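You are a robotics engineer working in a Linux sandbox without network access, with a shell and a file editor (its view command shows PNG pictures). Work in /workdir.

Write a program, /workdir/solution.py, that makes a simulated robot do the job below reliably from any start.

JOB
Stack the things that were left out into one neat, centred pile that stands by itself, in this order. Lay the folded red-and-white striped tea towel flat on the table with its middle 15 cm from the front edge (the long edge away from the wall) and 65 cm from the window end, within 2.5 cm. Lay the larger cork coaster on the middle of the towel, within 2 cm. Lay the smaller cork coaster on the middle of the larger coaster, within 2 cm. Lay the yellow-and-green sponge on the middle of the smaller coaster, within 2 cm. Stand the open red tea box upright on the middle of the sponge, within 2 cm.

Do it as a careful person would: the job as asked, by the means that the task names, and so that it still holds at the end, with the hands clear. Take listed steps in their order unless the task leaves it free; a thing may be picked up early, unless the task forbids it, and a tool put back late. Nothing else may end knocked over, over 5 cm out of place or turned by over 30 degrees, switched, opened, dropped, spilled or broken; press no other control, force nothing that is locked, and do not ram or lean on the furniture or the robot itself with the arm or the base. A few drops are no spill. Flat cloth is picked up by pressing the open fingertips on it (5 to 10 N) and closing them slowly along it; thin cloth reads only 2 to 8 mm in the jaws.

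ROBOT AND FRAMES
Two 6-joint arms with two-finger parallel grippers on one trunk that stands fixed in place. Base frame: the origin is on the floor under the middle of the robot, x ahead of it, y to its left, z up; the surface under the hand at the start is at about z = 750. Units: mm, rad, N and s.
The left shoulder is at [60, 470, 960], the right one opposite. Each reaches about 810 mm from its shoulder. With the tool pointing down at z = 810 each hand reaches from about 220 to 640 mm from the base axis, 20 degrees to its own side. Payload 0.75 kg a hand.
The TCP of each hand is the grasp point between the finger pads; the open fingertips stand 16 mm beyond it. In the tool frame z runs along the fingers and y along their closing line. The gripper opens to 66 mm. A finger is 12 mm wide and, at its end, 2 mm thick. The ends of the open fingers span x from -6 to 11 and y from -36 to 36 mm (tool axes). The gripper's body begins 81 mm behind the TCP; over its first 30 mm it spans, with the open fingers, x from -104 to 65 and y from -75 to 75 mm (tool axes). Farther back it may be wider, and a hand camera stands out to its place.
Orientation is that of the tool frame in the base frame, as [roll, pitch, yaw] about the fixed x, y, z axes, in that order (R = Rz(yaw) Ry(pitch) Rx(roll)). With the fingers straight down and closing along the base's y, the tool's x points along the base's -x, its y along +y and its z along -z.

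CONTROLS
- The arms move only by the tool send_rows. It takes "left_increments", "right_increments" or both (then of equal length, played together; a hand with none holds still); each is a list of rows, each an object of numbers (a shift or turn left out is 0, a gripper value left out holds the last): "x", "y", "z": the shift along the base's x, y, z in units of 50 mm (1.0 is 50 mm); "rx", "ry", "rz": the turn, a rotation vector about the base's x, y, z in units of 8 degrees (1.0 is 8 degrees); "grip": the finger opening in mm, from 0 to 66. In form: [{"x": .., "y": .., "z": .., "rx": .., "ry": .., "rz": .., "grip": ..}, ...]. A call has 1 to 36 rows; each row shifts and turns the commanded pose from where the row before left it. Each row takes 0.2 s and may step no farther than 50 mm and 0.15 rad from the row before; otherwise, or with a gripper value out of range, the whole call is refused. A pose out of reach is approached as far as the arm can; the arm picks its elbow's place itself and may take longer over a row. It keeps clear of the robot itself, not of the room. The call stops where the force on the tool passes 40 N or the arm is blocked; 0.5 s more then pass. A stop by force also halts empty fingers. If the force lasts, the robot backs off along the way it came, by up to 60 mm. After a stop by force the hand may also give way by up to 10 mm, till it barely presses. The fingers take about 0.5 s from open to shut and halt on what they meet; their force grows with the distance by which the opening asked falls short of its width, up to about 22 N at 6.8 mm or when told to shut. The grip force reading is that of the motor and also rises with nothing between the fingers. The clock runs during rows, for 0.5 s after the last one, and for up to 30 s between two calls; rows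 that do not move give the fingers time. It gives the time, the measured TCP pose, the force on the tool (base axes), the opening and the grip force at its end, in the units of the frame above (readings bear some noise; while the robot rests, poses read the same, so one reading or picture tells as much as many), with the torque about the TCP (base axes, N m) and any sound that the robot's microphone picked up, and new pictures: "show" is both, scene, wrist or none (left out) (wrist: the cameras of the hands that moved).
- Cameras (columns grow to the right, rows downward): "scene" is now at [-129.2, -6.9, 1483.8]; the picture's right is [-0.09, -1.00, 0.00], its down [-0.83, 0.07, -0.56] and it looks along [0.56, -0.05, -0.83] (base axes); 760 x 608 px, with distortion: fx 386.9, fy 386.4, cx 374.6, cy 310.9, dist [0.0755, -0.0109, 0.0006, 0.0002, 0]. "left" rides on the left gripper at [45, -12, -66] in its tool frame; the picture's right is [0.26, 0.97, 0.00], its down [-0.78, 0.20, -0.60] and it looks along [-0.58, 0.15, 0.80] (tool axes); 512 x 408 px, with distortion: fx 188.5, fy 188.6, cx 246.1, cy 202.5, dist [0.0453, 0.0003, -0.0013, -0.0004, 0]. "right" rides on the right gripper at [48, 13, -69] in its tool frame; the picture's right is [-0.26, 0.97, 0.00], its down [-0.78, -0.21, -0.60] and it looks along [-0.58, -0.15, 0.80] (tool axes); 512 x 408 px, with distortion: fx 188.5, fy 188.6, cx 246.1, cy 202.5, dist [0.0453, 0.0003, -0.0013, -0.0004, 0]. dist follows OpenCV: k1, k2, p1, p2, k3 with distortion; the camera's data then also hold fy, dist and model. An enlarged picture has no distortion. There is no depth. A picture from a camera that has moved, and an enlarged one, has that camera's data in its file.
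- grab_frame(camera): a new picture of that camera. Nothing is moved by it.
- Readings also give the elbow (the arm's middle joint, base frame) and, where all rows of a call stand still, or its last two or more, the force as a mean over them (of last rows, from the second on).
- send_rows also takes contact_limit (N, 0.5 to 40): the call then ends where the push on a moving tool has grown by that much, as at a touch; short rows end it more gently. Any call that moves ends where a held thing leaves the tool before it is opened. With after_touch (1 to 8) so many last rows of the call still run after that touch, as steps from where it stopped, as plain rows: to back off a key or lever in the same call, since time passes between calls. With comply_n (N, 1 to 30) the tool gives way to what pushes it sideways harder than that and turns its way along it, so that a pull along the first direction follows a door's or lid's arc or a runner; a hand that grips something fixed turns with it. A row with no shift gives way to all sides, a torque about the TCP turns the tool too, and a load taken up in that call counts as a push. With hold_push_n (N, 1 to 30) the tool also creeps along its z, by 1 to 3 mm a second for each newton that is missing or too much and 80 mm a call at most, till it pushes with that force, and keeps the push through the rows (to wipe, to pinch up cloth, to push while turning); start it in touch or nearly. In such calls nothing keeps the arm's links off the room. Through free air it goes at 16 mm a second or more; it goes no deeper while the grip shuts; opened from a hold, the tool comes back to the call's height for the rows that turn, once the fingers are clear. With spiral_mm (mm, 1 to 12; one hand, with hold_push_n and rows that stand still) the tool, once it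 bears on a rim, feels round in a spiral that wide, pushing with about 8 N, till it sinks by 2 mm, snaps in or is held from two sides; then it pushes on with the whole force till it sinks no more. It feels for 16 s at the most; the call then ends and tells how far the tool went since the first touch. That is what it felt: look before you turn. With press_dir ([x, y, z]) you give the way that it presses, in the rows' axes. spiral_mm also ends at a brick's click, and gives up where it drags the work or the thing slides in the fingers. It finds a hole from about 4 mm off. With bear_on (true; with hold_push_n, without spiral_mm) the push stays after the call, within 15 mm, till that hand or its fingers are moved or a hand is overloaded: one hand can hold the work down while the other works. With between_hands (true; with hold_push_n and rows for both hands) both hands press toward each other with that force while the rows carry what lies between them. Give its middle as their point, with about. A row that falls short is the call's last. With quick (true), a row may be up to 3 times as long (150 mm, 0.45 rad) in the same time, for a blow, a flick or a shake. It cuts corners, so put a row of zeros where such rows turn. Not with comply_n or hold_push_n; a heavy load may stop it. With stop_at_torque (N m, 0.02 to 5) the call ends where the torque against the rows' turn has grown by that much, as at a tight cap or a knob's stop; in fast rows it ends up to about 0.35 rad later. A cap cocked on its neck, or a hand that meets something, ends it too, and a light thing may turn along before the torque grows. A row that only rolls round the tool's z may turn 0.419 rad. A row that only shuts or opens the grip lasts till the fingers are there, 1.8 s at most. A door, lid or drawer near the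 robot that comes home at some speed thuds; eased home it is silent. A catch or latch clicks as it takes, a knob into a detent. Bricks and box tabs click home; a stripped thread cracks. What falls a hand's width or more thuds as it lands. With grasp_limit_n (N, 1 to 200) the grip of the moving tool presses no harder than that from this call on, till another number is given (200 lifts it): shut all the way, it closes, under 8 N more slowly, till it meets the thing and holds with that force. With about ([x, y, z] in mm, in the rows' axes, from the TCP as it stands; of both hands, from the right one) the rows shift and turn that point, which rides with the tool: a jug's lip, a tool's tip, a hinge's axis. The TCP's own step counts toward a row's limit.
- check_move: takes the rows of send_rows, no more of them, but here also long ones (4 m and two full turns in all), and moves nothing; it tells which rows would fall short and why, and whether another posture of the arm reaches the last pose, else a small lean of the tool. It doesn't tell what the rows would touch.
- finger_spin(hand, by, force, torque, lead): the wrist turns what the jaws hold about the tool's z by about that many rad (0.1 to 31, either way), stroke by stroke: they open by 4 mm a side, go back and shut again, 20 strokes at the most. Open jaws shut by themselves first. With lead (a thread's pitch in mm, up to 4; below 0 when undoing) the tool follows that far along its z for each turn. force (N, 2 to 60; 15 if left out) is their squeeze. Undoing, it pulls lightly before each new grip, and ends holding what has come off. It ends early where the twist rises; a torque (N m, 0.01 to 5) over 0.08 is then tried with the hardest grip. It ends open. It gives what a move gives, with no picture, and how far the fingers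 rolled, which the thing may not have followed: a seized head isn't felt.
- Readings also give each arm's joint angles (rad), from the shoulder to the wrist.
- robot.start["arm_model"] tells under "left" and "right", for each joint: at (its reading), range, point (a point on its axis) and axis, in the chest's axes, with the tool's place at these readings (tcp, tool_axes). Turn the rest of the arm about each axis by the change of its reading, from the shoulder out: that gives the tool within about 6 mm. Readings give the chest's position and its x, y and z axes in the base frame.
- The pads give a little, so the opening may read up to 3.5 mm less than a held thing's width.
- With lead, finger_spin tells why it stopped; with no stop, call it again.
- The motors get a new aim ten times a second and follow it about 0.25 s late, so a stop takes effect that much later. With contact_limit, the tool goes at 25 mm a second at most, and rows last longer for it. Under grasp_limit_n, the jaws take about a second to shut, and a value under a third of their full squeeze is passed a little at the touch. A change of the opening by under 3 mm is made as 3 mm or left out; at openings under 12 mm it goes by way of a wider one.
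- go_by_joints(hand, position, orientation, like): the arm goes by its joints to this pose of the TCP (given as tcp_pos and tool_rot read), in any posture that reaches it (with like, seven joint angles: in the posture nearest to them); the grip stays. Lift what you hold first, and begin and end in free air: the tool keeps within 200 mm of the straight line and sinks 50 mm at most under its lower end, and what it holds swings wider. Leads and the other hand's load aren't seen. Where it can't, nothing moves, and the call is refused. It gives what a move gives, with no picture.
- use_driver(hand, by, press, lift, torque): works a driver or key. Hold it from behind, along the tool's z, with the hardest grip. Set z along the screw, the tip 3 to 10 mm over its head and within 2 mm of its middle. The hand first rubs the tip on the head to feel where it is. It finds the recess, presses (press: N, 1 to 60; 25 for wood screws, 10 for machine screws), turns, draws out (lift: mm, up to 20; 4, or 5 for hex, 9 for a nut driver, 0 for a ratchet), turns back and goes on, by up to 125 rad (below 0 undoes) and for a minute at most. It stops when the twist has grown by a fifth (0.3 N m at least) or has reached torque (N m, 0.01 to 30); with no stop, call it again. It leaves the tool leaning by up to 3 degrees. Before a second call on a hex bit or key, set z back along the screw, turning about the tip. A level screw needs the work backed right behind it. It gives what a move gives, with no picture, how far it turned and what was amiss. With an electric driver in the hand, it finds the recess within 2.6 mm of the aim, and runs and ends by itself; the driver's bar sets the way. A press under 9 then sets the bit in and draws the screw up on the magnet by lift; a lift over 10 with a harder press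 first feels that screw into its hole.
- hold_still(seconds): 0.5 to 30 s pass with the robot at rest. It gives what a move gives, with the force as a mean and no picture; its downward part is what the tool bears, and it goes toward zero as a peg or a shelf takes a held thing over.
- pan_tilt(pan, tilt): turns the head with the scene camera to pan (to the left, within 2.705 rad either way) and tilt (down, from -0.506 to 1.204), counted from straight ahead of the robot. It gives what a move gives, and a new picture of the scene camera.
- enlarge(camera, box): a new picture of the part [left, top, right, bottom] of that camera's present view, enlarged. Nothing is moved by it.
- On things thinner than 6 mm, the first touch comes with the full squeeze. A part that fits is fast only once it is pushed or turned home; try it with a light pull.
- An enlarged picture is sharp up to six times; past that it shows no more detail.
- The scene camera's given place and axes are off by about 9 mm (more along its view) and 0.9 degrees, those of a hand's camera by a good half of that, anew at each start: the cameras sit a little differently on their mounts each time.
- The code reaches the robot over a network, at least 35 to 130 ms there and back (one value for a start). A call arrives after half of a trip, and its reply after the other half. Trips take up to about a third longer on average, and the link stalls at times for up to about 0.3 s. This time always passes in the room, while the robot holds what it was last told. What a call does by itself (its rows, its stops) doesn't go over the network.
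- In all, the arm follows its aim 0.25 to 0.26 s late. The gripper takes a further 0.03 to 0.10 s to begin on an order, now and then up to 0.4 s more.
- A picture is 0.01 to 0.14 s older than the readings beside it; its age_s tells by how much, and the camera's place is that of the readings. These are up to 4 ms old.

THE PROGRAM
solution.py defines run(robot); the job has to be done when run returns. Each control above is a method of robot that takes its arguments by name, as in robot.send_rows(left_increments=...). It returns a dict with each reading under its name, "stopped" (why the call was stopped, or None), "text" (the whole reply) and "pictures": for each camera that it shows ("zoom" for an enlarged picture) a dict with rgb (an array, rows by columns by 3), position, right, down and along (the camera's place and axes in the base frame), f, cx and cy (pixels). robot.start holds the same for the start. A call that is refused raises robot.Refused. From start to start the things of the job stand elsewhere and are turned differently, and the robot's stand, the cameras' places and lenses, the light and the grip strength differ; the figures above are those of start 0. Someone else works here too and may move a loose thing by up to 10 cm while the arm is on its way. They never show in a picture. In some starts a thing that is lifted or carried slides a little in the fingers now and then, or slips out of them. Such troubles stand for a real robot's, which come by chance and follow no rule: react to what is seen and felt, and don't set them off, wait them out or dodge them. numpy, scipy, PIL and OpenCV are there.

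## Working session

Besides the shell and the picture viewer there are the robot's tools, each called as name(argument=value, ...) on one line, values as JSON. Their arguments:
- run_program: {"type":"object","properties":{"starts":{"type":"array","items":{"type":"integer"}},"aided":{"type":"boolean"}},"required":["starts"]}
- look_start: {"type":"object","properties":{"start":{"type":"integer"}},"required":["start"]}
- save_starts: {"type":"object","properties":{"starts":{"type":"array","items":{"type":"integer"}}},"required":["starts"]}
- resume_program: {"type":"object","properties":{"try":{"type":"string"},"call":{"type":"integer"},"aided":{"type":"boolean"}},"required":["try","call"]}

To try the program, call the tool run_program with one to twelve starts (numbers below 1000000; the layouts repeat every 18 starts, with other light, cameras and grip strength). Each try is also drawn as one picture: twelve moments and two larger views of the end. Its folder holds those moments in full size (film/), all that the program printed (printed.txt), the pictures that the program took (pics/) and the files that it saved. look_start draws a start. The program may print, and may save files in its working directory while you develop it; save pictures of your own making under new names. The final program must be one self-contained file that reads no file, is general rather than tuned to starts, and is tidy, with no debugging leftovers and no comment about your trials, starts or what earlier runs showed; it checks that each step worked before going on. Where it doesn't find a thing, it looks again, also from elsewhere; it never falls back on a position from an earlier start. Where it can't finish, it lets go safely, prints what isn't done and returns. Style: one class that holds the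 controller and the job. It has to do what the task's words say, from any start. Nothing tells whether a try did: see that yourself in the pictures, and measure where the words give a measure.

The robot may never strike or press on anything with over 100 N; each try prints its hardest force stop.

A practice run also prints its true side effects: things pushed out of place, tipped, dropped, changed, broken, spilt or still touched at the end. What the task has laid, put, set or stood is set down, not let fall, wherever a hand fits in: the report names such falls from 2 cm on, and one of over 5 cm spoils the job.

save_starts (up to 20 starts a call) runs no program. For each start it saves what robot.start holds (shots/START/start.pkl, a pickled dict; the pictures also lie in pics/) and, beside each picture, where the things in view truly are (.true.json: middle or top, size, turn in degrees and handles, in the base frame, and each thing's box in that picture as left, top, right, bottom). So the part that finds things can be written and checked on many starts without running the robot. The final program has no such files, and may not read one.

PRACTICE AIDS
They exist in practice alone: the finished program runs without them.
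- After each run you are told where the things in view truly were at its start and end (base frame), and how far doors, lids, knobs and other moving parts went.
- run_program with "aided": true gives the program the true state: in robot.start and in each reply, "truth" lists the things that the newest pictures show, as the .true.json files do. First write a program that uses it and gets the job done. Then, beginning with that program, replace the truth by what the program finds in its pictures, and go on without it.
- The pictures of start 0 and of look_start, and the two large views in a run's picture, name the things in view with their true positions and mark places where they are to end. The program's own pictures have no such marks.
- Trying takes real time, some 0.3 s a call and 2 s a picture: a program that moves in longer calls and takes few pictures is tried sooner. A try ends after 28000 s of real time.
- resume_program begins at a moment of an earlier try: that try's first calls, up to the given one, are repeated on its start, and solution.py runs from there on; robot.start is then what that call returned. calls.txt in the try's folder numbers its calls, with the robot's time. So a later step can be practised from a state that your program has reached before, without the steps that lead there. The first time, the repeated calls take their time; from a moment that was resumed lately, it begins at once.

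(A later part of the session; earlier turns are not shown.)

run_program(starts=[1,2,3,4,5,7,8,10,11,12], aided=true)

```text
start 1: the program ran to its end; ended at 131 s after 95 calls; force stops 0; side effects: sponge is still touched; picture: runs/014_start1/film.png
truly, at the start (base frame, mm): folded tea towel middle [327.0, 249.0, 758.0], turned -161.0 degrees; table top [630.0, 150.0, 750.0], turned -90.0 degrees; coaster middle [550.0, -100.0, 848.0], turned -90.0 degrees; coaster middle [600.0, 70.0, 853.0], turned -90.0 degrees; sponge middle [517.0, 289.0, 766.0]; tea box middle [394.0, -282.0, 789.0], turned -90.0 degrees; milk jug middle [618.0, 70.0, 800.0], turned 0.0 degrees; mug middle [560.0, -82.0, 797.0], turned 90.0 degrees; mug middle [570.0, 445.0, 797.0], turned 110.0 degrees
truly, at the end (base frame, mm): folded tea towel middle [401.0, 48.0, 758.0], turned -169.0 degrees; table top [630.0, 150.0, 750.0], turned -90.0 degrees; coaster middle [399.0, 50.0, 770.0], turned -80.0 degrees; coaster middle [403.0, 45.0, 776.0], turned -93.0 degrees; sponge middle [320.0, 435.0, 1054.0]; tea box middle [394.0, -282.0, 789.0], turned -90.0 degrees; mug middle [570.0, 445.0, 797.0], turned 110.0 degrees; tall glass middle [590.0, 550.0, 825.0], turned -90.0 degrees; pint glass middle [569.0, 661.0, 825.0], turned -90.0 degrees; cocoa biscuit middle [605.0, -459.0, 761.0], turned -90.0 degrees; paper straw middle [592.0, 682.0, 858.0], turned 48.0 degrees; cocoa biscuit middle [605.0, -511.0, 761.0], turned -86.0 degrees; side plate middle [625.0, -485.0, 760.0], turned -90.0 degrees; cocoa biscuit middle [645.0, -459.0, 761.0], turned -94.0 degrees
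truly, parts that move: syrup pump slides from 0 (shut) to 13 (open) mm: -0 at the start, -0 to -0 on the way, -0 at the end
Trying again: the left arm was stopped (stopped in row 4 (left hand): the held thing left the tool; the commanded pose is now the measured one)
Trying again: the sponge is not to be seen
Trying again: the sponge is not to be seen
ileJob.run)(job)
         ~~~~~~~~~~~~~~~~~~~~~~~~~~~~~~~~~~~~~~~~~~~~~~~~~~~~~~~~~~^^^^^
  File "solution.py", line 844, in run
    self.attempt(SPONGE, lambda: self.lay_sponge(self.find(SPONGE)))
    ~~~~~~~~~~~~^^^^^^^^^^^^^^^^^^^^^^^^^^^^^^^^^^^^^^^^^^^^^^^^^^^^
  File "solution.py", line 834, in attempt
    raise RuntimeError('gave up on the ' + kind.name)
RuntimeError: gave up on the sponge

start 2: the program ran to its end; ended at 134 s after 98 calls; force stops 0; side effects: sponge is still touched; picture: runs/014_start2/film.png
truly, at the start (base frame, mm): folded tea towel middle [328.0, 298.0, 758.0], turned -69.0 degrees; table top [630.0, 150.0, 750.0], turned -90.0 degrees; coaster middle [550.0, -100.0, 848.0], turned -90.0 degrees; coaster middle [600.0, 70.0, 853.0], turned -90.0 degrees; sponge middle [554.0, 256.0, 766.0]; tea box middle [405.0, -192.0, 789.0], turned -90.0 degrees; mug middle [560.0, -82.0, 797.0], turned 90.0 degrees; blue ice cream ball middle [613.0, -220.0, 779.0], turned -10.0 degrees; green ice cream ball middle [631.0, -188.0, 779.0], turned -50.0 degrees; milk jug middle [618.0, 70.0, 800.0], turned 0.0 degrees; blue ice cream ball middle [630.0, -208.0, 767.0], turned 110.0 degrees; green ice cream ball middle [628.0, -233.0, 767.0], turned 150.0 degrees; small bowl middle [650.0, -220.0, 773.0], turned -90.0 degrees; green ice cream ball middle [668.0, -188.0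, 779.0], turned -90.0 degrees; green ice cream ball middle [650.0, -221.0, 767.0], turned -90.0 degrees; green ice cream ball middle [649.0, -245.0, 767.0], turned -50.0 degrees
truly, at the end (base frame, mm): folded tea towel middle [400.0, 51.0, 758.0], turned -87.0 degrees; table top [630.0, 150.0, 750.0], turned -90.0 degrees; coaster middle [396.0, 50.0, 770.0], turned -78.0 degrees; coaster middle [400.0, 48.0, 776.0], turned -93.0 degrees; sponge middle [322.0, 431.0, 1051.0]; tea box middle [405.0, -192.0, 789.0], turned -90.0 degrees; mug middle [570.0, 445.0, 797.0], turned 110.0 degrees; tall glass middle [590.0, 550.0, 825.0], turned -90.0 degrees; cocoa biscuit middle [605.0, -459.0, 761.0], turned -90.0 degrees; pint glass middle [570.0, 661.0, 825.0], turned -90.0 degrees; paper straw middle [592.0, 682.0, 858.0], turned 48.0 degrees; cocoa biscuit middle [605.0, -511.0, 761.0], turned -86.0 degrees; side plate middle [625.0, -485.0, 760.0], turned -90.0 degrees
truly, parts that move: window handle turns from 0 (shut) to 90 (open) degrees: 0 at the start, 0 to 0 on the way, 0 at the end; syrup pump slides from 0 (shut) to 13 (open) mm: -0 at the start, -0 to -0 on the way, -0 at the end
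Trying again: the left arm was stopped (stopped in row 4 (left hand): the held thing left the tool; the commanded pose is now the measured one)
Trying again: the sponge is not to be seen
Trying again: the sponge is not to be seen
ileJob.run)(job)
         ~~~~~~~~~~~~~~~~~~~~~~~~~~~~~~~~~~~~~~~~~~~~~~~~~~~~~~~~~~^^^^^
  File "solution.py", line 844, in run
    self.attempt(SPONGE, lambda: self.lay_sponge(self.find(SPONGE)))
    ~~~~~~~~~~~~^^^^^^^^^^^^^^^^^^^^^^^^^^^^^^^^^^^^^^^^^^^^^^^^^^^^
  File "solution.py", line 834, in attempt
    raise RuntimeError('gave up on the ' + kind.name)
RuntimeError: gave up on the sponge

start 3: the program ran to its end; ended at 185 s after 125 calls; force stops 0; side effects: none; picture: runs/014_start3/film.png
truly, at the start (base frame, mm): folded tea towel middle [375.0, 234.0, 758.0], turned -168.0 degrees; table top [630.0, 150.0, 750.0], turned -90.0 degrees; coaster middle [550.0, -100.0, 848.0], turned -90.0 degrees; coaster middle [600.0, 70.0, 853.0], turned -90.0 degrees; sponge middle [616.0, 193.0, 766.0]; tea box middle [370.0, -247.0, 789.0], turned -90.0 degrees; mug middle [560.0, -82.0, 797.0], turned 90.0 degrees; blue ice cream ball middle [613.0, -220.0, 779.0], turned -10.0 degrees; green ice cream ball middle [631.0, -188.0, 779.0], turned -50.0 degrees; milk jug middle [618.0, 70.0, 800.0], turned 0.0 degrees; mug middle [570.0, 445.0, 797.0], turned 110.0 degrees; blue ice cream ball middle [630.0, -208.0, 767.0], turned 110.0 degrees; small bowl middle [650.0, -220.0, 773.0], turned -90.0 degrees; green ice cream ball middle [650.0, -220.0, 767.0], turned -90.0 degrees; green ice cream ball middle [668.0, -188.0, 779.0], turned -90.0 degrees; green ice cream ball middle [649.0, -245.0, 767.0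], turned -50.0 degrees
truly, at the end (base frame, mm): folded tea towel middle [398.0, 48.0, 758.0], turned -180.0 degrees; table top [630.0, 150.0, 750.0], turned -90.0 degrees; coaster middle [399.0, 48.0, 769.0], turned -75.0 degrees; coaster middle [398.0, 43.0, 775.0], turned -90.0 degrees; sponge middle [397.0, 42.0, 794.0]; tea box middle [395.0, 46.0, 849.0], turned -85.0 degrees; mug middle [570.0, 445.0, 797.0], turned 110.0 degrees; tall glass middle [590.0, 550.0, 825.0], turned -90.0 degrees; paper straw middle [545.0, 680.0, 858.0], turned 145.0 degrees; cocoa biscuit middle [605.0, -459.0, 761.0], turned -90.0 degrees; pint glass middle [569.0, 661.0, 825.0], turned -90.0 degrees; paper straw middle [598.0, 671.0, 858.0], turned 15.0 degrees; cocoa biscuit middle [605.0, -511.0, 761.0], turned -86.0 degrees; paper straw middle [592.0, 682.0, 858.0], turned 48.0 degrees; side plate middle [625.0, -485.0, 760.0], turned -90.0 degrees; cocoa biscuit middle [645.0, -459.0, 761.0], turned -94.0 degrees

start 4: the program ran to its end; ended at 198 s after 137 calls; force stops 0; side effects: none; picture: runs/014_start4/film.png
truly, at the start (base frame, mm): folded tea towel middle [378.0, 308.0, 758.0], turned 117.0 degrees; table top [630.0, 150.0, 750.0], turned -90.0 degrees; coaster middle [550.0, -100.0, 848.0], turned -90.0 degrees; coaster middle [600.0, 70.0, 853.0], turned -90.0 degrees; sponge middle [609.0, 296.0, 766.0]; tea box middle [466.0, -229.0, 789.0], turned -90.0 degrees; mug middle [560.0, -82.0, 797.0], turned 90.0 degrees; milk jug middle [618.0, 70.0, 800.0], turned 0.0 degrees; blue ice cream ball middle [613.0, -220.0, 779.0], turned -10.0 degrees; green ice cream ball middle [631.0, -188.0, 779.0], turned -50.0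 degrees
truly, at the end (base frame, mm): folded tea towel middle [398.0, 45.0, 758.0], turned 90.0 degrees; table top [630.0, 150.0, 750.0], turned -90.0 degrees; coaster middle [396.0, 46.0, 769.0], turned -77.0 degrees; coaster middle [406.0, 40.0, 775.0], turned -92.0 degrees; sponge middle [402.0, 42.0, 794.0]; tea box middle [410.0, 35.0, 849.0], turned -91.0 degrees; window handle middle [246.0, -699.0, 1287.0], turned to 0.0 degrees (shut 0.0, open 90.0); mug middle [570.0, 445.0, 797.0], turned 110.0 degrees; tall glass middle [590.0, 550.0, 825.0], turned -90.0 degrees; cocoa biscuit middle [605.0, -459.0, 761.0], turned -90.0 degrees; cocoa biscuit middle [605.0, -511.0, 761.0], turned -86.0 degrees; pint glass middle [570.0, 661.0, 825.0], turned -90.0 degrees; paper straw middle [592.0, 682.0, 858.0], turned 48.0 degrees; side plate middle [625.0, -485.0, 760.0], turned -90.0 degrees; cocoa biscuit middle [645.0, -459.0, 761.0], turned -94.0 degrees
truly, parts that move: window handle turns from 0 (shut) to 90 (open) degrees: 0 at the start, 0 to 0 on the way, 0 at the end; syrup pump slides from 0 (shut) to 13 (open) mm: -0 at the start, -0 to -0 on the way, -0 at the end; cold key of the frother slides from 0 (shut) to 2 (open) mm: -0 at the start, -0 to -0 on the way, -0 at the end
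Trying again: the tea towel is not where it was

start 5: the program ran to its end; ended at 196 s after 125 calls; force stops 0; side effects: none; picture: runs/014_start5/film.png
truly, at the start (base frame, mm): folded tea towel middle [350.0, 365.0, 758.0], turned -118.0 degrees; table top [630.0, 150.0, 750.0], turned -90.0 degrees; coaster middle [550.0, -100.0, 848.0], turned -90.0 degrees; coaster middle [600.0, 70.0, 853.0], turned -90.0 degrees; sponge middle [595.0, 218.0, 766.0]; tea box middle [369.0, -362.0, 789.0], turned -90.0 degrees; mug middle [560.0, -82.0, 797.0], turned 90.0 degrees; blue ice cream ball middle [613.0, -220.0, 779.0], turned -10.0 degrees; green ice cream ball middle [631.0, -188.0, 779.0], turned -50.0 degrees; milk jug middle [618.0, 70.0, 800.0], turned 0.0 degrees; blue ice cream ball middle [630.0, -208.0, 767.0], turned 110.0 degrees; small bowl middle [650.0, -220.0, 773.0], turned -90.0 degrees; green ice cream ball middle [650.0, -221.0, 767.0], turned -90.0 degrees; green ice cream ball middle [668.0, -188.0, 779.0], turned -90.0 degrees; green ice cream ball middle [649.0, -245.0, 767.0], turned -50.0 degrees; green ice cream ball middle [671.0, -208.0, 767.0], turned 30.0 degrees
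truly, at the end (base frame, mm): folded tea towel middle [400.0, 50.0, 758.0], turned -100.0 degrees; table top [630.0, 150.0, 750.0], turned -90.0 degrees; coaster middle [396.0, 52.0, 769.0], turned -77.0 degrees; coaster middle [400.0, 48.0, 775.0], turned -92.0 degrees; sponge middle [400.0, 48.0, 794.0]; tea box middle [401.0, 49.0, 849.0], turned -91.0 degrees; mug middle [570.0, 445.0, 797.0], turned 110.0 degrees; tall glass middle [590.0, 550.0, 825.0], turned -90.0 degrees; cocoa biscuit middle [605.0, -459.0, 761.0], turned -90.0 degrees; pint glass middle [570.0, 661.0, 825.0], turned -90.0 degrees; paper straw middle [592.0, 682.0, 858.0], turned 48.0 degrees; cocoa biscuit middle [605.0, -511.0, 761.0], turned -86.0 degrees; side plate middle [625.0, -485.0, 760.0], turned -90.0 degrees; cocoa biscuit middle [645.0, -459.0, 761.0], turned -94.0 degrees

start 7: the program ran to its end; ended at 244 s after 166 calls; force stops 0; side effects: none; picture: runs/014_start7/film.png
truly, at the start (base frame, mm): folded tea towel middle [370.0, 250.0, 758.0], turned -90.0 degrees; table top [630.0, 150.0, 750.0], turned -90.0 degrees; coaster middle [550.0, -100.0, 848.0], turned -90.0 degrees; coaster middle [600.0, 70.0, 853.0], turned -90.0 degrees; sponge middle [593.0, 177.0, 766.0]; tea box middle [421.0, -113.0, 789.0], turned -90.0 degrees; mug middle [560.0, -82.0, 797.0], turned 90.0 degrees; milk jug middle [618.0, 70.0, 800.0], turned 0.0 degrees; blue ice cream ball middle [613.0, -220.0, 779.0], turned -10.0 degrees; green ice cream ball middle [631.0, -188.0, 779.0], turned -50.0 degrees; mug middle [570.0, 445.0, 797.0], turned 110.0 degrees; blue ice cream ball middle [630.0, -208.0, 767.0], turned 110.0 degrees; small bowl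 middle [650.0, -220.0, 773.0], turned -90.0 degrees; green ice cream ball middle [650.0, -220.0, 767.0], turned -90.0 degrees; green ice cream ball middle [668.0, -188.0, 779.0], turned -90.0 degrees; green ice cream ball middle [649.0, -245.0, 767.0], turned -50.0 degrees
truly, at the end (base frame, mm): folded tea towel middle [401.0, 49.0, 758.0], turned -91.0 degrees; table top [630.0, 150.0, 750.0], turned -90.0 degrees; coaster middle [396.0, 46.0, 769.0], turned -77.0 degrees; coaster middle [401.0, 43.0, 775.0], turned -92.0 degrees; sponge middle [404.0, 46.0, 794.0]; tea box middle [407.0, 47.0, 849.0], turned -96.0 degrees; mug middle [570.0, 445.0, 797.0], turned 110.0 degrees; tall glass middle [590.0, 550.0, 825.0], turned -90.0 degrees; paper straw middle [545.0, 680.0, 858.0], turned 145.0 degrees; cocoa biscuit middle [605.0, -459.0, 761.0], turned -90.0 degrees; pint glass middle [569.0, 661.0, 825.0], turned -90.0 degrees; cocoa biscuit middle [605.0, -511.0, 761.0], turned -86.0 degrees; paper straw middle [592.0, 682.0, 858.0], turned 48.0 degrees; side plate middle [625.0, -485.0, 760.0], turned -90.0 degrees; cocoa biscuit middle [645.0, -459.0, 761.0], turned -94.0 degrees
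truly, parts that move: window handle turns from 0 (shut) to 90 (open) degrees: 0 at the start, 0 to 0 on the way, 0 at the end
Trying again: the sponge is not on the pile

start 8: the program ran to its end; ended at 130 s after 90 calls; force stops 0; side effects: sponge is still touched; picture: runs/014_start8/film.png
truly, at the start (base frame, mm): folded tea towel middle [312.0, 232.0, 758.0], turned -93.0 degrees; table top [630.0, 150.0, 750.0], turned -90.0 degrees; coaster middle [550.0, -100.0, 848.0], turned -90.0 degrees; coaster middle [600.0, 70.0, 853.0], turned -90.0 degrees; sponge middle [468.0, 344.0, 766.0]; tea box middle [299.0, -278.0, 789.0], turned -90.0 degrees; mug middle [560.0, -82.0, 797.0], turned 90.0 degrees; mug middle [570.0, 445.0, 797.0], turned 110.0 degrees; milk jug middle [618.0, 70.0, 800.0], turned 0.0 degrees; blue ice cream ball middle [613.0, -220.0, 779.0], turned -10.0 degrees; green ice cream ball middle [631.0, -188.0, 779.0], turned -50.0 degrees; opened yoghurt bottle middle [715.0, 350.0, 799.0], turned 80.0 degrees; blue ice cream ball middle [630.0, -208.0, 767.0], turned 110.0 degrees; tall glass middle [590.0, 550.0, 825.0], turned -90.0 degrees; green ice cream ball middle [668.0, -188.0, 779.0], turned -90.0 degrees; small bowl middle [650.0, -220.0, 773.0], turned -90.0 degrees
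truly, at the end (base frame, mm): folded tea towel middle [398.0, 55.0, 758.0], turned -91.0 degrees; table top [630.0, 150.0, 750.0], turned -90.0 degrees; coaster middle [395.0, 54.0, 770.0], turned -76.0 degrees; coaster middle [397.0, 52.0, 776.0], turned -89.0 degrees; sponge middle [320.0, 429.0, 1053.0]; tea box middle [299.0, -278.0, 789.0], turned -90.0 degrees; window handle middle [246.0, -699.0, 1287.0], turned to 0.0 degrees (shut 0.0, open 90.0); mug middle [570.0, 445.0, 797.0], turned 110.0 degrees; tall glass middle [590.0, 550.0, 825.0], turned -90.0 degrees; cocoa biscuit middle [605.0, -459.0, 761.0], turned -90.0 degrees; pint glass middle [569.0, 661.0, 825.0], turned -90.0 degrees; paper straw middle [592.0, 682.0, 858.0], turned 48.0 degrees; cocoa biscuit middle [605.0, -511.0, 761.0], turned -86.0 degrees; side plate middle [625.0, -485.0, 760.0], turned -90.0 degrees; cocoa biscuit middle [645.0, -459.0, 761.0], turned -94.0 degrees
truly, parts that move: window handle turns from 0 (shut) to 90 (open) degrees: 0 at the start, 0 to 0 on the way, 0 at the end
Trying again: the left arm was stopped (stopped in row 4 (left hand): the held thing left the tool; the commanded pose is now the measured one)
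Trying again: the sponge is not to be seen
Trying again: the sponge is not to be seen
ileJob.run)(job)
         ~~~~~~~~~~~~~~~~~~~~~~~~~~~~~~~~~~~~~~~~~~~~~~~~~~~~~~~~~~^^^^^
  File "solution.py", line 844, in run
    self.attempt(SPONGE, lambda: self.lay_sponge(self.find(SPONGE)))
    ~~~~~~~~~~~~^^^^^^^^^^^^^^^^^^^^^^^^^^^^^^^^^^^^^^^^^^^^^^^^^^^^
  File "solution.py", line 834, in attempt
    raise RuntimeError('gave up on the ' + kind.name)
RuntimeError: gave up on the sponge

start 10: the program ran to its end; ended at 238 s after 157 calls; force stops 0; side effects: none; picture: runs/014_start10/film.png
truly, at the start (base frame, mm): folded tea towel middle [402.0, 191.0, 758.0], turned 7.0 degrees; table top [680.0, 150.0, 750.0], turned -90.0 degrees; coaster middle [600.0, -100.0, 848.0], turned -90.0 degrees; coaster middle [650.0, 70.0, 853.0], turned -90.0 degrees; sponge middle [647.0, 310.0, 766.0]; tea box middle [454.0, -124.0, 789.0], turned -90.0 degrees; mug middle [610.0, -82.0, 797.0], turned 90.0 degrees; blue ice cream ball middle [663.0, -220.0, 779.0], turned -10.0 degrees; milk jug middle [668.0, 70.0, 800.0], turned 0.0 degrees; green ice cream ball middle [681.0, -188.0, 779.0], turned -50.0 degrees; small bowl middle [700.0, -220.0, 773.0], turned -90.0 degrees; green ice cream ball middle [700.0, -221.0, 767.0], turned -90.0 degrees; green ice cream ball middle [718.0, -188.0, 779.0], turned -90.0 degrees; green ice cream ball middle [699.0, -245.0, 767.0], turned -50.0 degrees
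truly, at the end (base frame, mm): folded tea towel middle [451.0, 49.0, 758.0], turned 0.0 degrees; table top [680.0, 150.0, 750.0], turned -90.0 degrees; coaster middle [449.0, 49.0, 769.0], turned -78.0 degrees; coaster middle [452.0, 38.0, 775.0], turned -91.0 degrees; sponge middle [456.0, 38.0, 794.0]; tea box middle [457.0, 39.0, 849.0], turned -89.0 degrees; mug middle [620.0, 445.0, 797.0], turned 110.0 degrees; paper straw middle [595.0, 680.0, 858.0], turned 145.0 degrees; tall glass middle [640.0, 550.0, 825.0], turned -90.0 degrees
truly, parts that move: syrup pump slides from 0 (shut) to 13 (open) mm: -0 at the start, -0 to -0 on the way, -0 at the end; cold key of the frother slides from 0 (shut) to 2 (open) mm: -0 at the start, -0 to -0 on the way, -0 at the end

start 11: the program ran to its end; ended at 286 s after 196 calls; force stops 0; side effects: none; picture: runs/014_start11/film.png
truly, at the start (base frame, mm): folded tea towel middle [283.0, 327.0, 758.0], turned 88.0 degrees; table top [580.0, 150.0, 750.0], turned -90.0 degrees; coaster middle [500.0, -100.0, 848.0], turned -90.0 degrees; coaster middle [550.0, 70.0, 853.0], turned -90.0 degrees; sponge middle [599.0, 202.0, 766.0]; tea box middle [312.0, -275.0, 789.0], turned -90.0 degrees; mug middle [510.0, -82.0, 797.0], turned 90.0 degrees; blue ice cream ball middle [563.0, -220.0, 779.0], turned -10.0 degrees; green ice cream ball middle [581.0, -188.0, 779.0], turned -50.0 degrees; milk jug middle [568.0, 70.0, 800.0], turned 0.0 degrees; blue ice cream ball middle [580.0, -208.0, 767.0], turned 110.0 degrees; green ice cream ball middle [578.0, -233.0, 767.0], turned 150.0 degrees; green ice cream ball middle [600.0, -195.0, 767.0], turned 70.0 degrees; green ice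 cream ball middle [618.0, -188.0, 779.0], turned -90.0 degrees; small bowl middle [600.0, -220.0, 773.0], turned -90.0 degrees; green ice cream ball middle [600.0, -220.0, 767.0], turned -90.0 degrees
truly, at the end (base frame, mm): folded tea towel middle [363.0, 44.0, 758.0], turned 88.0 degrees; table top [580.0, 150.0, 750.0], turned -90.0 degrees; coaster middle [364.0, 46.0, 769.0], turned -75.0 degrees; coaster middle [369.0, 41.0, 775.0], turned -88.0 degrees; sponge middle [393.0, 39.0, 794.0]; tea box middle [394.0, 43.0, 849.0], turned -81.0 degrees; mug middle [520.0, 445.0, 797.0], turned 110.0 degrees; paper straw middle [522.0, 631.0, 858.0], turned -84.0 degrees; tall glass middle [540.0, 550.0, 825.0], turned -90.0 degrees; paper straw middle [535.0, 635.0, 858.0], turned -50.0 degrees; cocoa biscuit middle [555.0, -459.0, 761.0], turned -90.0 degrees; cocoa biscuit middle [555.0, -511.0, 761.0], turned -86.0 degrees; paper straw middle [548.0, 671.0, 858.0], turned 15.0 degrees; paper straw middle [542.0, 682.0, 858.0], turned 48.0 degrees; pint glass middle [519.0, 661.0, 825.0], turned -90.0 degrees; side plate middle [575.0, -485.0, 760.0], turned -90.0 degrees
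Trying again: the sponge sticks in the jaws

start 12: the program ran to its end; ended at 134 s after 101 calls; force stops 0; side effects: sponge is still touched; picture: runs/014_start12/film.png
truly, at the start (base frame, mm): folded tea towel middle [353.0, 177.0, 758.0], turned -66.0 degrees; table top [580.0, 150.0, 750.0], turned -90.0 degrees; coaster middle [500.0, -100.0, 848.0], turned -90.0 degrees; coaster middle [550.0, 70.0, 853.0], turned -90.0 degrees; sponge middle [541.0, 196.0, 766.0]; tea box middle [269.0, -250.0, 789.0], turned -90.0 degrees; mug middle [510.0, -82.0, 797.0], turned 90.0 degrees; blue ice cream ball middle [563.0, -220.0, 779.0], turned -10.0 degrees; milk jug middle [568.0, 70.0, 800.0], turned 0.0 degrees; green ice cream ball middle [581.0, -188.0, 779.0], turned -50.0 degrees; blue ice cream ball middle [580.0, -208.0, 767.0], turned 110.0 degrees; green ice cream ball middle [578.0, -233.0, 767.0], turned 150.0 degrees; mug middle [520.0, 445.0, 797.0], turned 110.0 degrees; small bowl middle [600.0, -220.0, 773.0], turned -90.0 degrees; green ice cream ball middle [600.0, -220.0, 767.0], turned -90.0 degrees; green ice cream ball middle [618.0, -188.0, 779.0], turned -90.0 degrees
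truly, at the end (base frame, mm): folded tea towel middle [348.0, 45.0, 758.0], turned -73.0 degrees; table top [580.0, 150.0, 750.0], turned -90.0 degrees; coaster middle [348.0, 48.0, 770.0], turned -77.0 degrees; coaster middle [351.0, 43.0, 776.0], turned -87.0 degrees; sponge middle [321.0, 431.0, 1054.0]; tea box middle [269.0, -250.0, 789.0], turned -90.0 degrees; mug middle [520.0, 445.0, 797.0], turned 110.0 degrees; paper straw middle [522.0, 631.0, 858.0], turned -84.0 degrees; tall glass middle [540.0, 550.0, 825.0], turned -90.0 degrees; paper straw middle [535.0, 635.0, 858.0], turned -50.0 degrees; paper straw middle [495.0, 680.0, 858.0], turned 145.0 degrees; cocoa biscuit middle [555.0, -459.0, 761.0], turned -90.0 degrees; paper straw middle [548.0, 671.0, 858.0], turned 15.0 degrees; pint glass middle [519.0, 661.0, 825.0], turned -90.0 degrees; cocoa biscuit middle [555.0, -511.0, 761.0], turned -86.0 degrees; side plate middle [575.0, -485.0, 760.0], turned -90.0 degrees
truly, parts that move: window handle turns from 0 (shut) to 90 (open) degrees: 0 at the start, 0 to 0 on the way, 0 at the end
Trying again: the left arm was stopped (stopped in row 5 (left hand): the held thing left the tool; the commanded pose is now the measured one)
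Trying again: the sponge is not to be seen
Trying again: the sponge is not to be seen
ileJob.run)(job)
         ~~~~~~~~~~~~~~~~~~~~~~~~~~~~~~~~~~~~~~~~~~~~~~~~~~~~~~~~~~^^^^^
  File "solution.py", line 844, in run
    self.attempt(SPONGE, lambda: self.lay_sponge(self.find(SPONGE)))
    ~~~~~~~~~~~~^^^^^^^^^^^^^^^^^^^^^^^^^^^^^^^^^^^^^^^^^^^^^^^^^^^^
  File "solution.py", line 834, in attempt
    raise RuntimeError('gave up on the ' + kind.name)
RuntimeError: gave up on the sponge
```

```bash
cd /workdir
for r in 1 8; do echo "-- $r"; sed -n '/== take_sponge/,$p' runs/014_start$r/log.txt | sed -n '8,30p' | cut -c1-150; done; for r in 2 12; do echo "-- $r"; grep -B3 -m1 STOP runs/014_start$r/log.txt | cut -c1-150; done
```

```text
-- 1
 #81 move l [514. 286.6 796. ] [-0. 0.6 -0.1] F [3. -2. 6.] op 66.0 0.1 [20 26 106 9 27 -73]
 v28 look sponge off [-3.5 6.1 2.8] skew [3.2 1.9 -6.1] sup 0.95 sh 0.95 mount 0.67 [3.2 -1.1 -9.2]
 #83 move l [513.8 288.9 782.1] [-0.2 2.9 -1. ] F [-4. 2. 4.] op 66.0 0.0 [21 28 107 5 25 -69]
 #84 move l [513.6 286.8 783.4] [-0.4 0.9 0.3] F [-11. 5. 3.] op 66.0 0.1 [21 28 106 5 26 -68]
 #85 move l [522.2 285.5 782.4] [0.2 -0.4 -0.7] F [-14. 5. 3.] op 66.0 0.0 [21 29 104 5 26 -68]
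 #86 move l [526.9 284.6 775.3] [-0.3 -1.4 0.6] F [-16. 4. 2.] op 66.0 0.0 [18 36 91 12 45 -75]
 #87 move l [528.8 284.9 765.6] [0.6 -1.1 -0.1] F [-12. 4. 4.] op 66.0 0.1 [18 37 91 12 44 -75]
 v29 look sponge off [-2.5 4.2 2.7] skew [2.3 1.2 -5.3] sup 1.00 sh 0.87 mount 0.67 [3.2 -1.1 -9.2]
 STOP stopped in row 4 (left hand): the held thing left the tool; the commanded pose is now the measured one | t: 125.1
left_tcp_pos: [526.1, 291.3, 784.7]
left_tool_rot: [3.048, 0.201, 1.656]
left_wrist_force: [3.1, -0.7, -0.7]
left_mean force: [-9.44, 2.39, 3.81]
left_moment: [0.1, 0.16, -0.06]
left_opening: 54.1
left_grasp_force: 2.4
left_joint angles: [0.307, 0.649, 0.0, 1.581, 0.215, 0.759, -1.314]
left
!! grip RuntimeError('the left arm was stopped (stopped in row 4 (left hand): the held thing left the tool; the commanded pose is now the measured one
== let_go
 #90 move l [533.5 286.7 958.6] [3.8 -0.3 8.6] F [4. -2. -7.] op 53.3 3.0 [17 22 76 9 71 -69]
 #91 swing_to l [320.8 430.2 1055.2] [0.8 0.2 0.2] F [12. -3. 4.] op 53.3 3.3 [8 -18 106 0 91 8]
== let_go
-- 8
 #77 move l [462.6 333.5 795. ] [-0.1 0.5 -1. ] F [-13. 5. 3.] op 66.0 0.1 [18 20 118 2 26 -77]
 v27 look sponge off [-2.4 8.9 -1. ] skew [-2.3 -0.7 1. ] sup 0.96 sh 0.96 mount 0.69 [-2.3 -5.3 6.3]
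 #79 move l [463.4 331.6 783.6] [0.7 -1.4 0.5] F [-8. 2. 6.] op 66.0 0.0 [17 21 118 3 24 -78]
 #80 move l [470.8 333.4 782.5] [0.1 0.4 -0.6] F [-14. 5. 3.] op 66.0 0.1 [17 23 116 4 25 -79]
 #81 move l [475.1 334. 773.5] [-0.8 1. -1.2] F [-16. 4. 4.] op 66.0 0.0 [15 29 104 8 43 -82]
 #82 move l [475.5 333.6 765.5] [-1.5 0.5 -0.2] F [-12. 4. 6.] op 66.0 0.0 [15 31 103 8 43 -82]
 v28 look sponge off [-4.9 9.8 0. ] skew [-1.9 -0.8 2.1] sup 1.00 sh 0.86 mount 0.69 [-2.3 -5.3 6.3]
 STOP stopped in row 4 (left hand): the held thing left the tool; the commanded pose is now the measured one | t: 123.3
left_tcp_pos: [472.5, 342.0, 780.6]
left_tool_rot: [3.109, 0.098, 1.543]
left_wrist_force: [-6.7, 1.8, 0.5]
left_mean force: [-12.96, 4.28, 5.74]
left_moment: [-0.14, -0.4, 0.07]
left_opening: 53.2
left_grasp_force: 2.6
left_joint angles: [0.26, 0.538, 0.0, 1.801, 0.127, 0.754, -1.428]
left
!! grip RuntimeError('the left arm was stopped (stopped in row 4 (left hand): the held thing left the tool; the commanded pose is now the measured one
== let_go
 #85 move l [483.2 331.7 958.4] [5. -0.8 8.4] F [2. -1. -9.] op 53.2 2.5 [15 13 89 5 73 -78]
 #86 swing_to l [320.6 430.4 1055. ] [0.6 0.4 -0. ] F [14. -3. 4.] op 53.2 2.5 [8 -18 106 0 91 8]
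== let_go
== let_go
-- 2
 #89 move l [561.3 256.4 775.7] [0.7 0.7 1. ] F [-22. 8. 2.] op 65.9 0.1 [21 47 69 6 60 -71]
 #90 move l [563.6 256.3 767.2] [2. 0.6 1.6] F [-20. 7. 5.] op 65.9 0.0 [21 48 69 6 59 -71]
 v29 look sponge off [-0.2 1. 0.7] skew [-1.3 -0.5 0.1] sup 0.99 sh 0.85 mount 0.69 [-2.2 -3.4 8.5]
 STOP stopped in row 4 (left hand): the held thing left the tool; the commanded pose is now the measured one | t: 128.2
-- 12
 #92 move l [537.6 189.1 774.4] [1.1 -2.7 -0.3] F [-19. 9. 3.] op 65.9 0.1 [28 49 65 6 60 -65]
 #93 move l [537.6 190.9 766.8] [0.1 -1. 1.1] F [-10. 4. 4.] op 65.9 0.0 [27 50 65 6 60 -65]
 v31 look sponge off [11.4 5. -0.3] skew [-0.4 -1.2 -1.2] sup 1.00 sh 0.86 mount 0.68 [-4.6 -0. 2.7]
 STOP stopped in row 5 (left hand): the held thing left the tool; the commanded pose is now the measured one | t: 127.1
```

```bash
cd /workdir; for r in 7 11; do echo "-- $r"; awk '/== take_sponge/{p=1} /== lay_box/{p=0} p' runs/014_start$r/log.txt | grep -vE "swing_to|watch" | head -48 | cut -c1-125 | sed 's/ F \[[^]]*\]//; s/yaw None.*//; s/mount.*//'; done
```

```text
-- 7
== take_sponge <[587.6 181.5 766. ] yaw 90 tilt 0.0 sup 1.00 sh 1.00>
 #79 grip l [590. 180.4 943.3] op 65.5 0.0 [29 39 53 -2 69 -61]
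 #80 move l [578.7 179.6 843.8] [-1.5 -1.9 2.2] op 65.5 0.0 [30 41 68 -2 52 -60]
 v26 look sponge off [6.1 -7.2 1.9] skew [-2.5 -0.2 1.6] sup 0.94 sh 0.94 
 #82 move l [579.3 182.2 805.6] [-0.9 0.8 -0. ] op 65.5 0.0 [30 47 64 -4 52 -61]
 v27 look sponge off [4.4 -6.3 1.3] skew [-2. 1.3 2. ] sup 0.99 sh 0.99 
 #84 move l [577.5 181.6 798.8] [-2.7 0.1 2.2] op 65.5 0.1 [31 46 68 -5 47 -61]
 #85 move l [579.4 180.5 797. ] [-0.8 -1. 0.4] op 65.5 0.0 [31 47 67 -5 47 -60]
 v28 look sponge off [4.8 -6.6 1.7] skew [-2.5 0.6 1.6] sup 0.96 sh 0.96 
 #87 move l [580.6 182.8 782.9] [0.4 1.3 -0.7] op 65.5 0.1 [31 48 67 -5 47 -59]
 #88 move l [589.2 180.1 783.9] [1. -1.4 0.3] op 65.5 0.1 [30 50 63 -5 49 -60]
 #89 move l [594.5 179.6 776.1] [1. -1.9 0.8] op 65.5 0.0 [28 63 36 3 74 -65]
 #90 move l [594.8 181. 768.1] [0.3 -0.5 1.8] op 65.8 0.1 [28 64 36 3 74 -65]
 v29 look sponge off [4.8 -6.8 1.6] skew [-1.8 0.6 1.2] sup 0.99 sh 0.87 
 #92 grip l [593.8 182.6 761.8] op 52.5 3.3 [28 65 36 3 73 -65]
 #93 move l [588.5 181.9 810.8] [1.7 -0.7 -1. ] op 52.5 2.5 [28 59 38 3 76 -64]
 #94 move l [397. 180.9 812.3] [0.1 -1.7 0.5] op 52.5 2.7 [41 26 100 2 48 -52]
== lower left sponge
 #95 move l [397.4 47.5 812.5] [0.4 -2.7 0.7] op 52.5 2.4 [52 42 70 0 61 -40]
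 #96 move l [397.5 47.4 812.8] [0.5 -2.8 0.9] op 52.5 2.8 [51 42 70 1 61 -40]
 #97 move l [397.7 48.8 812.3] [0.8 -1.4 0.5] op 52.5 3.2 [51 42 70 0 61 -40]
 v30 measure sponge exp [398.5 47.7 816.5] <[396.7 48.3 811.4] yaw 90 tilt 4.1 sup 0.97 sh 0.62> TRUE [403.0, 44.0, 810.0] ya
 #99 move l [397.5 50.6 801.6] [-1.2 1.1 -1.4] op 52.5 2.2 [53 42 73 -4 57 -38]
 v31 measure sponge exp [396.5 50.2 800.7] <[396.9 50.5 800.7] yaw 89 tilt 0.6 sup 0.94 sh 0.48> TRUE [402.0, 46.0, 799.0] ya
 #101 move l [399.4 48.2 794.9] [1.1 -0.9 1.9] op 52.5 2.7 [53 43 72 -5 57 -36]
 #102 grip l [399.4 48.3 795.1] op 66.0 0.1 [53 43 72 -5 57 -36]
 #103 move l [399.4 47. 794.8] [0. -1.2 -0. ] op 66.0 0.0 [51 47 65 2 65 -42]
 #104 move l [401.6 48.3 820.2] [2.3 0. 1.4] op 66.0 0.0 [50 45 63 2 68 -41]
 v32 measure sponge exp [399.9 47. 799.1] <[405.7 50.3 799.2] yaw 108 tilt 4.2 sup 0.70 sh 0.46> TRUE [405.0, 44.0, 805.0] ya
 #106 move l [401.9 48.3 949.3] [0.3 -0. -0.7] op 66.0 0.2 [50 40 47 1 89 -40]
 v33 measure sponge exp [397.7 49. 794. ] None TRUE [426.0, 114.0, 787.0] 
== let_go
 v35 measure sponge exp [437.5 123.7 766. ] <[438.6 121.7 765.8] yaw 128 tilt 0.0 sup 0.50 sh 0.50> TRUE [426.0, 114.0, 787.0
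== lay_sponge <[438.6 121.7 765.8] yaw 128 tilt 0.0 sup 0.50 sh 0.50>
== take_sponge <[438.6 121.7 765.8] yaw 128 tilt 0.0 sup 0.50 sh 0.50>
 #112 grip l [439.6 120.3 941.6] op 66.0 0.0 [49 27 74 -16 71 0]
 #113 move l [432.1 119.5 840.4] [-0.8 2.4 -0.5] op 66.0 0.0 [50 33 84 -19 56 6]
 v36 look sponge off [-18.2 -1.7 23.1] skew [7. 4.3 10.4] sup 0.75 sh 0.59 
 #115 move l [432.8 117.1 805. ] [-0.1 -0. 0. ] op 66.0 0.0 [50 27 98 -20 37 1]
 v37 look sponge off [-19.5 12. 25.7] skew [17.7 3. 15.7] sup 0.98 sh 0.88 
 #117 move l [433.6 117.9 795.8] [0.7 0.8 -0.1] op 66.0 0.0 [44 23 107 1 23 -22]
 v38 look sponge off [-13.3 13.5 21.2] skew [19. 0.9 16.2] sup 0.97 sh 0.97 
 #119 move l [432.7 118. 782.2] [-0.3 0.9 -0.7] op 66.0 0.0 [42 26 107 9 22 -31]
 #120 move l [439.5 121.1 782.8] [0.3 -1. -0.1] op 66.0 0.1 [41 27 106 10 23 -33]
 #121 move l [444.4 124.3 775.2] [1.1 -1.1 0.6] op 66.0 0.1 [35 31 99 32 36 -56]
 #122 move l [441.6 127.3 765.7] [-2.5 1.3 0.1] op 66.0 0.1 [35 32 100 33 35 -58]
 v39 look sponge off [-9.3 6. 13. ] skew [24.2 5. 24.5] sup 0.97 sh 0.86 
 #124 grip l [435.6 137.6 772.4] op 54.3 1.7 [35 32 100 33 35 -58]
-- 11
== take_sponge <[588.3 209.4 766. ] yaw 90 tilt 0.0 sup 0.99 sh 0.99>
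 #80 grip l [588.5 208.5 941.1] op 64.1 0.0 [27 36 57 0 69 -65]
 #81 move l [583.4 207.3 844.1] [2.5 -2.1 3. ] op 64.1 0.1 [27 40 70 0 52 -64]
 v29 look sponge off [12. -8.7 -1.1] skew [-4.4 -0.6 4.5] sup 0.99 sh 0.99 
 #83 move l [578.2 209.7 805.7] [-2.8 0.3 0.6] op 64.1 0.1 [28 47 65 -3 54 -67]
 v30 look sponge off [11.8 -8.9 -0.6] skew [-5. -0.5 4.4] sup 0.97 sh 0.97 
 #85 move l [582.8 208.2 797.3] [1.9 -1.2 1.2] op 64.1 0.1 [28 48 64 -4 53 -66]
 #86 move l [581.3 208.9 794.7] [0.3 -0.5 -1.4] op 64.1 0.0 [28 48 64 -4 52 -66]
 v31 look sponge off [11.3 -8.5 -0.5] skew [-4.9 -0.4 4.4] sup 0.99 sh 0.93 
 #88 move l [579.6 209.1 781.8] [-1.4 -0.2 -1.3] op 64.1 0.1 [28 49 65 -4 50 -66]
 #89 move l [587.2 208.9 781.7] [-1.8 -0.5 -1.3] op 64.1 0.0 [28 51 61 -4 53 -67]
 #90 move l [590.7 207. 775.6] [-3.5 -2.4 0.9] op 64.3 0.5 [26 65 34 2 78 -70]
 #91 move l [592.5 207.7 769.4] [-2.7 -1.7 3.7] op 64.3 0.4 [26 66 33 2 78 -69]
 v32 look sponge off [9.5 -7.3 1.2] skew [-4.1 -4.6 3.6] sup 0.92 sh 0.80 
 #93 grip l [596.5 206.8 766.3] op 52.8 2.8 [26 66 32 2 78 -69]
 #94 move l [588.2 207.2 817.5] [-1.3 0.4 0.9] op 55.2 0.0 [26 60 34 2 82 -69]
 #95 move l [363.6 207.1 819.9] [1.4 0.3 3.4] op 55.2 0.0 [41 20 107 1 48 -55]
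== lower left sponge
 #96 move l [361.6 46. 815.4] [-0.7 1.4 -1.1] op 55.2 0.0 [54 41 72 0 63 -41]
 v33 measure sponge exp [360.3 48.6 815.1] None TRUE [600.0, 202.0, 766.0] 
 #98 move l [362. 44.4 804. ] [-0.2 -0.2 1.5] op 55.2 0.1 [54 42 72 0 62 -41]
 v34 measure sponge exp [360.7 47. 803.7] None TRUE [600.0, 202.0, 766.0] 
 #100 move l [362.2 44.6 792.5] [-0. 0. -0.] op 55.2 0.0 [54 43 73 0 60 -40]
 #101 grip l [362. 44.6 791.5] op 66.0 0.1 [54 43 73 0 60 -40]
 #102 move l [358.3 43.2 792. ] [-3.9 -1.4 -0.5] op 66.0 0.0 [52 46 66 7 68 -44]
 #103 move l [361.5 43.7 818.6] [-0.7 -0.9 2.1] op 66.0 0.1 [52 45 65 6 72 -43]
 v35 measure sponge exp [360.9 47.2 792.2] None TRUE [600.0, 202.0, 766.0] 
 #105 move l [361.9 46.6 790.7] [-0.3 2.1 -1.8] op 66.0 0.1 [52 46 67 6 68 -44]
 #106 grip l [361.8 46.7 790.2] op 54.0 0.1 [52 46 67 6 68 -44]
 #107 grip l [361.5 46.9 790.1] op 66.0 0.1 [52 46 67 6 68 -44]
 #108 move l [358.6 42.6 792.8] [-3.6 -2. 0.3] op 66.0 0.0 [52 48 63 9 72 -45]
 #109 move l [360.6 44.3 817.6] [-1.7 -0.3 1.1] op 66.0 0.0 [51 46 62 8 75 -44]
 v36 measure sponge exp [360.9 47.2 792.2] None TRUE [600.0, 202.0, 766.0] 
 #111 move l [360.2 42.8 791.9] [-2. -1.8 -0.6] op 66.0 0.0 [51 48 63 9 72 -45]
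 #112 grip l [359.1 43.5 789.4] op 54.0 0.0 [51 48 63 9 72 -45]
 #113 grip l [359. 43.3 789.2] op 66.0 0.1 [51 48 63 9 71 -46]
 #114 move l [361.7 44. 793.9] [-0.5 -0.6 1.4] op 66.0 0.0 [53 45 69 4 65 -43]
 #115 move l [361.2 44.1 817.8] [-1. -0.5 1.3] op 66.0 0.2 [53 43 68 4 68 -42]
 v37 measure sponge exp [360.9 47.2 792.2] None TRUE [600.0, 202.0, 766.0] 
 #117 move l [359.1 44.7 791.2] [-3.1 0.2 -1.3] op 66.0 0.1 [53 45 70 4 65 -43]
 #118 grip l [359.6 43.7 790.7] op 54.0 0.0 [53 45 70 4 64 -43]
 #119 grip l [358.8 44.5 789.7] op 66.0 0.0 [53 45 70 5 64 -43]
 #120 move l [359.5 44.2 792.5] [-2.8 -0.4 -0. ] op 66.0 0.1 [50 50 60 11 75 -46]
 #121 move l [362.4 45.2 818.7] [0.2 0.6 2.2] op 66.0 0.0 [50 48 59 10 79 -45]
 v38 measure sponge exp [360.9 47.2 792.2] None TRUE [600.0, 202.0, 766.0] 
 #123 move l [360.6 46.3 790.4] [-1.6 1.7 -2.1] op 66.0 0.3 [50 50 60 11 75 -46]
 #124 grip l [360.3 45.8 790.3] op 54.0 0.1 [50 50 60 11 75 -46]
 #125 grip l [359.7 45.5 790.3] op 66.0 0.0 [50 50 60 11 75 -46]
```

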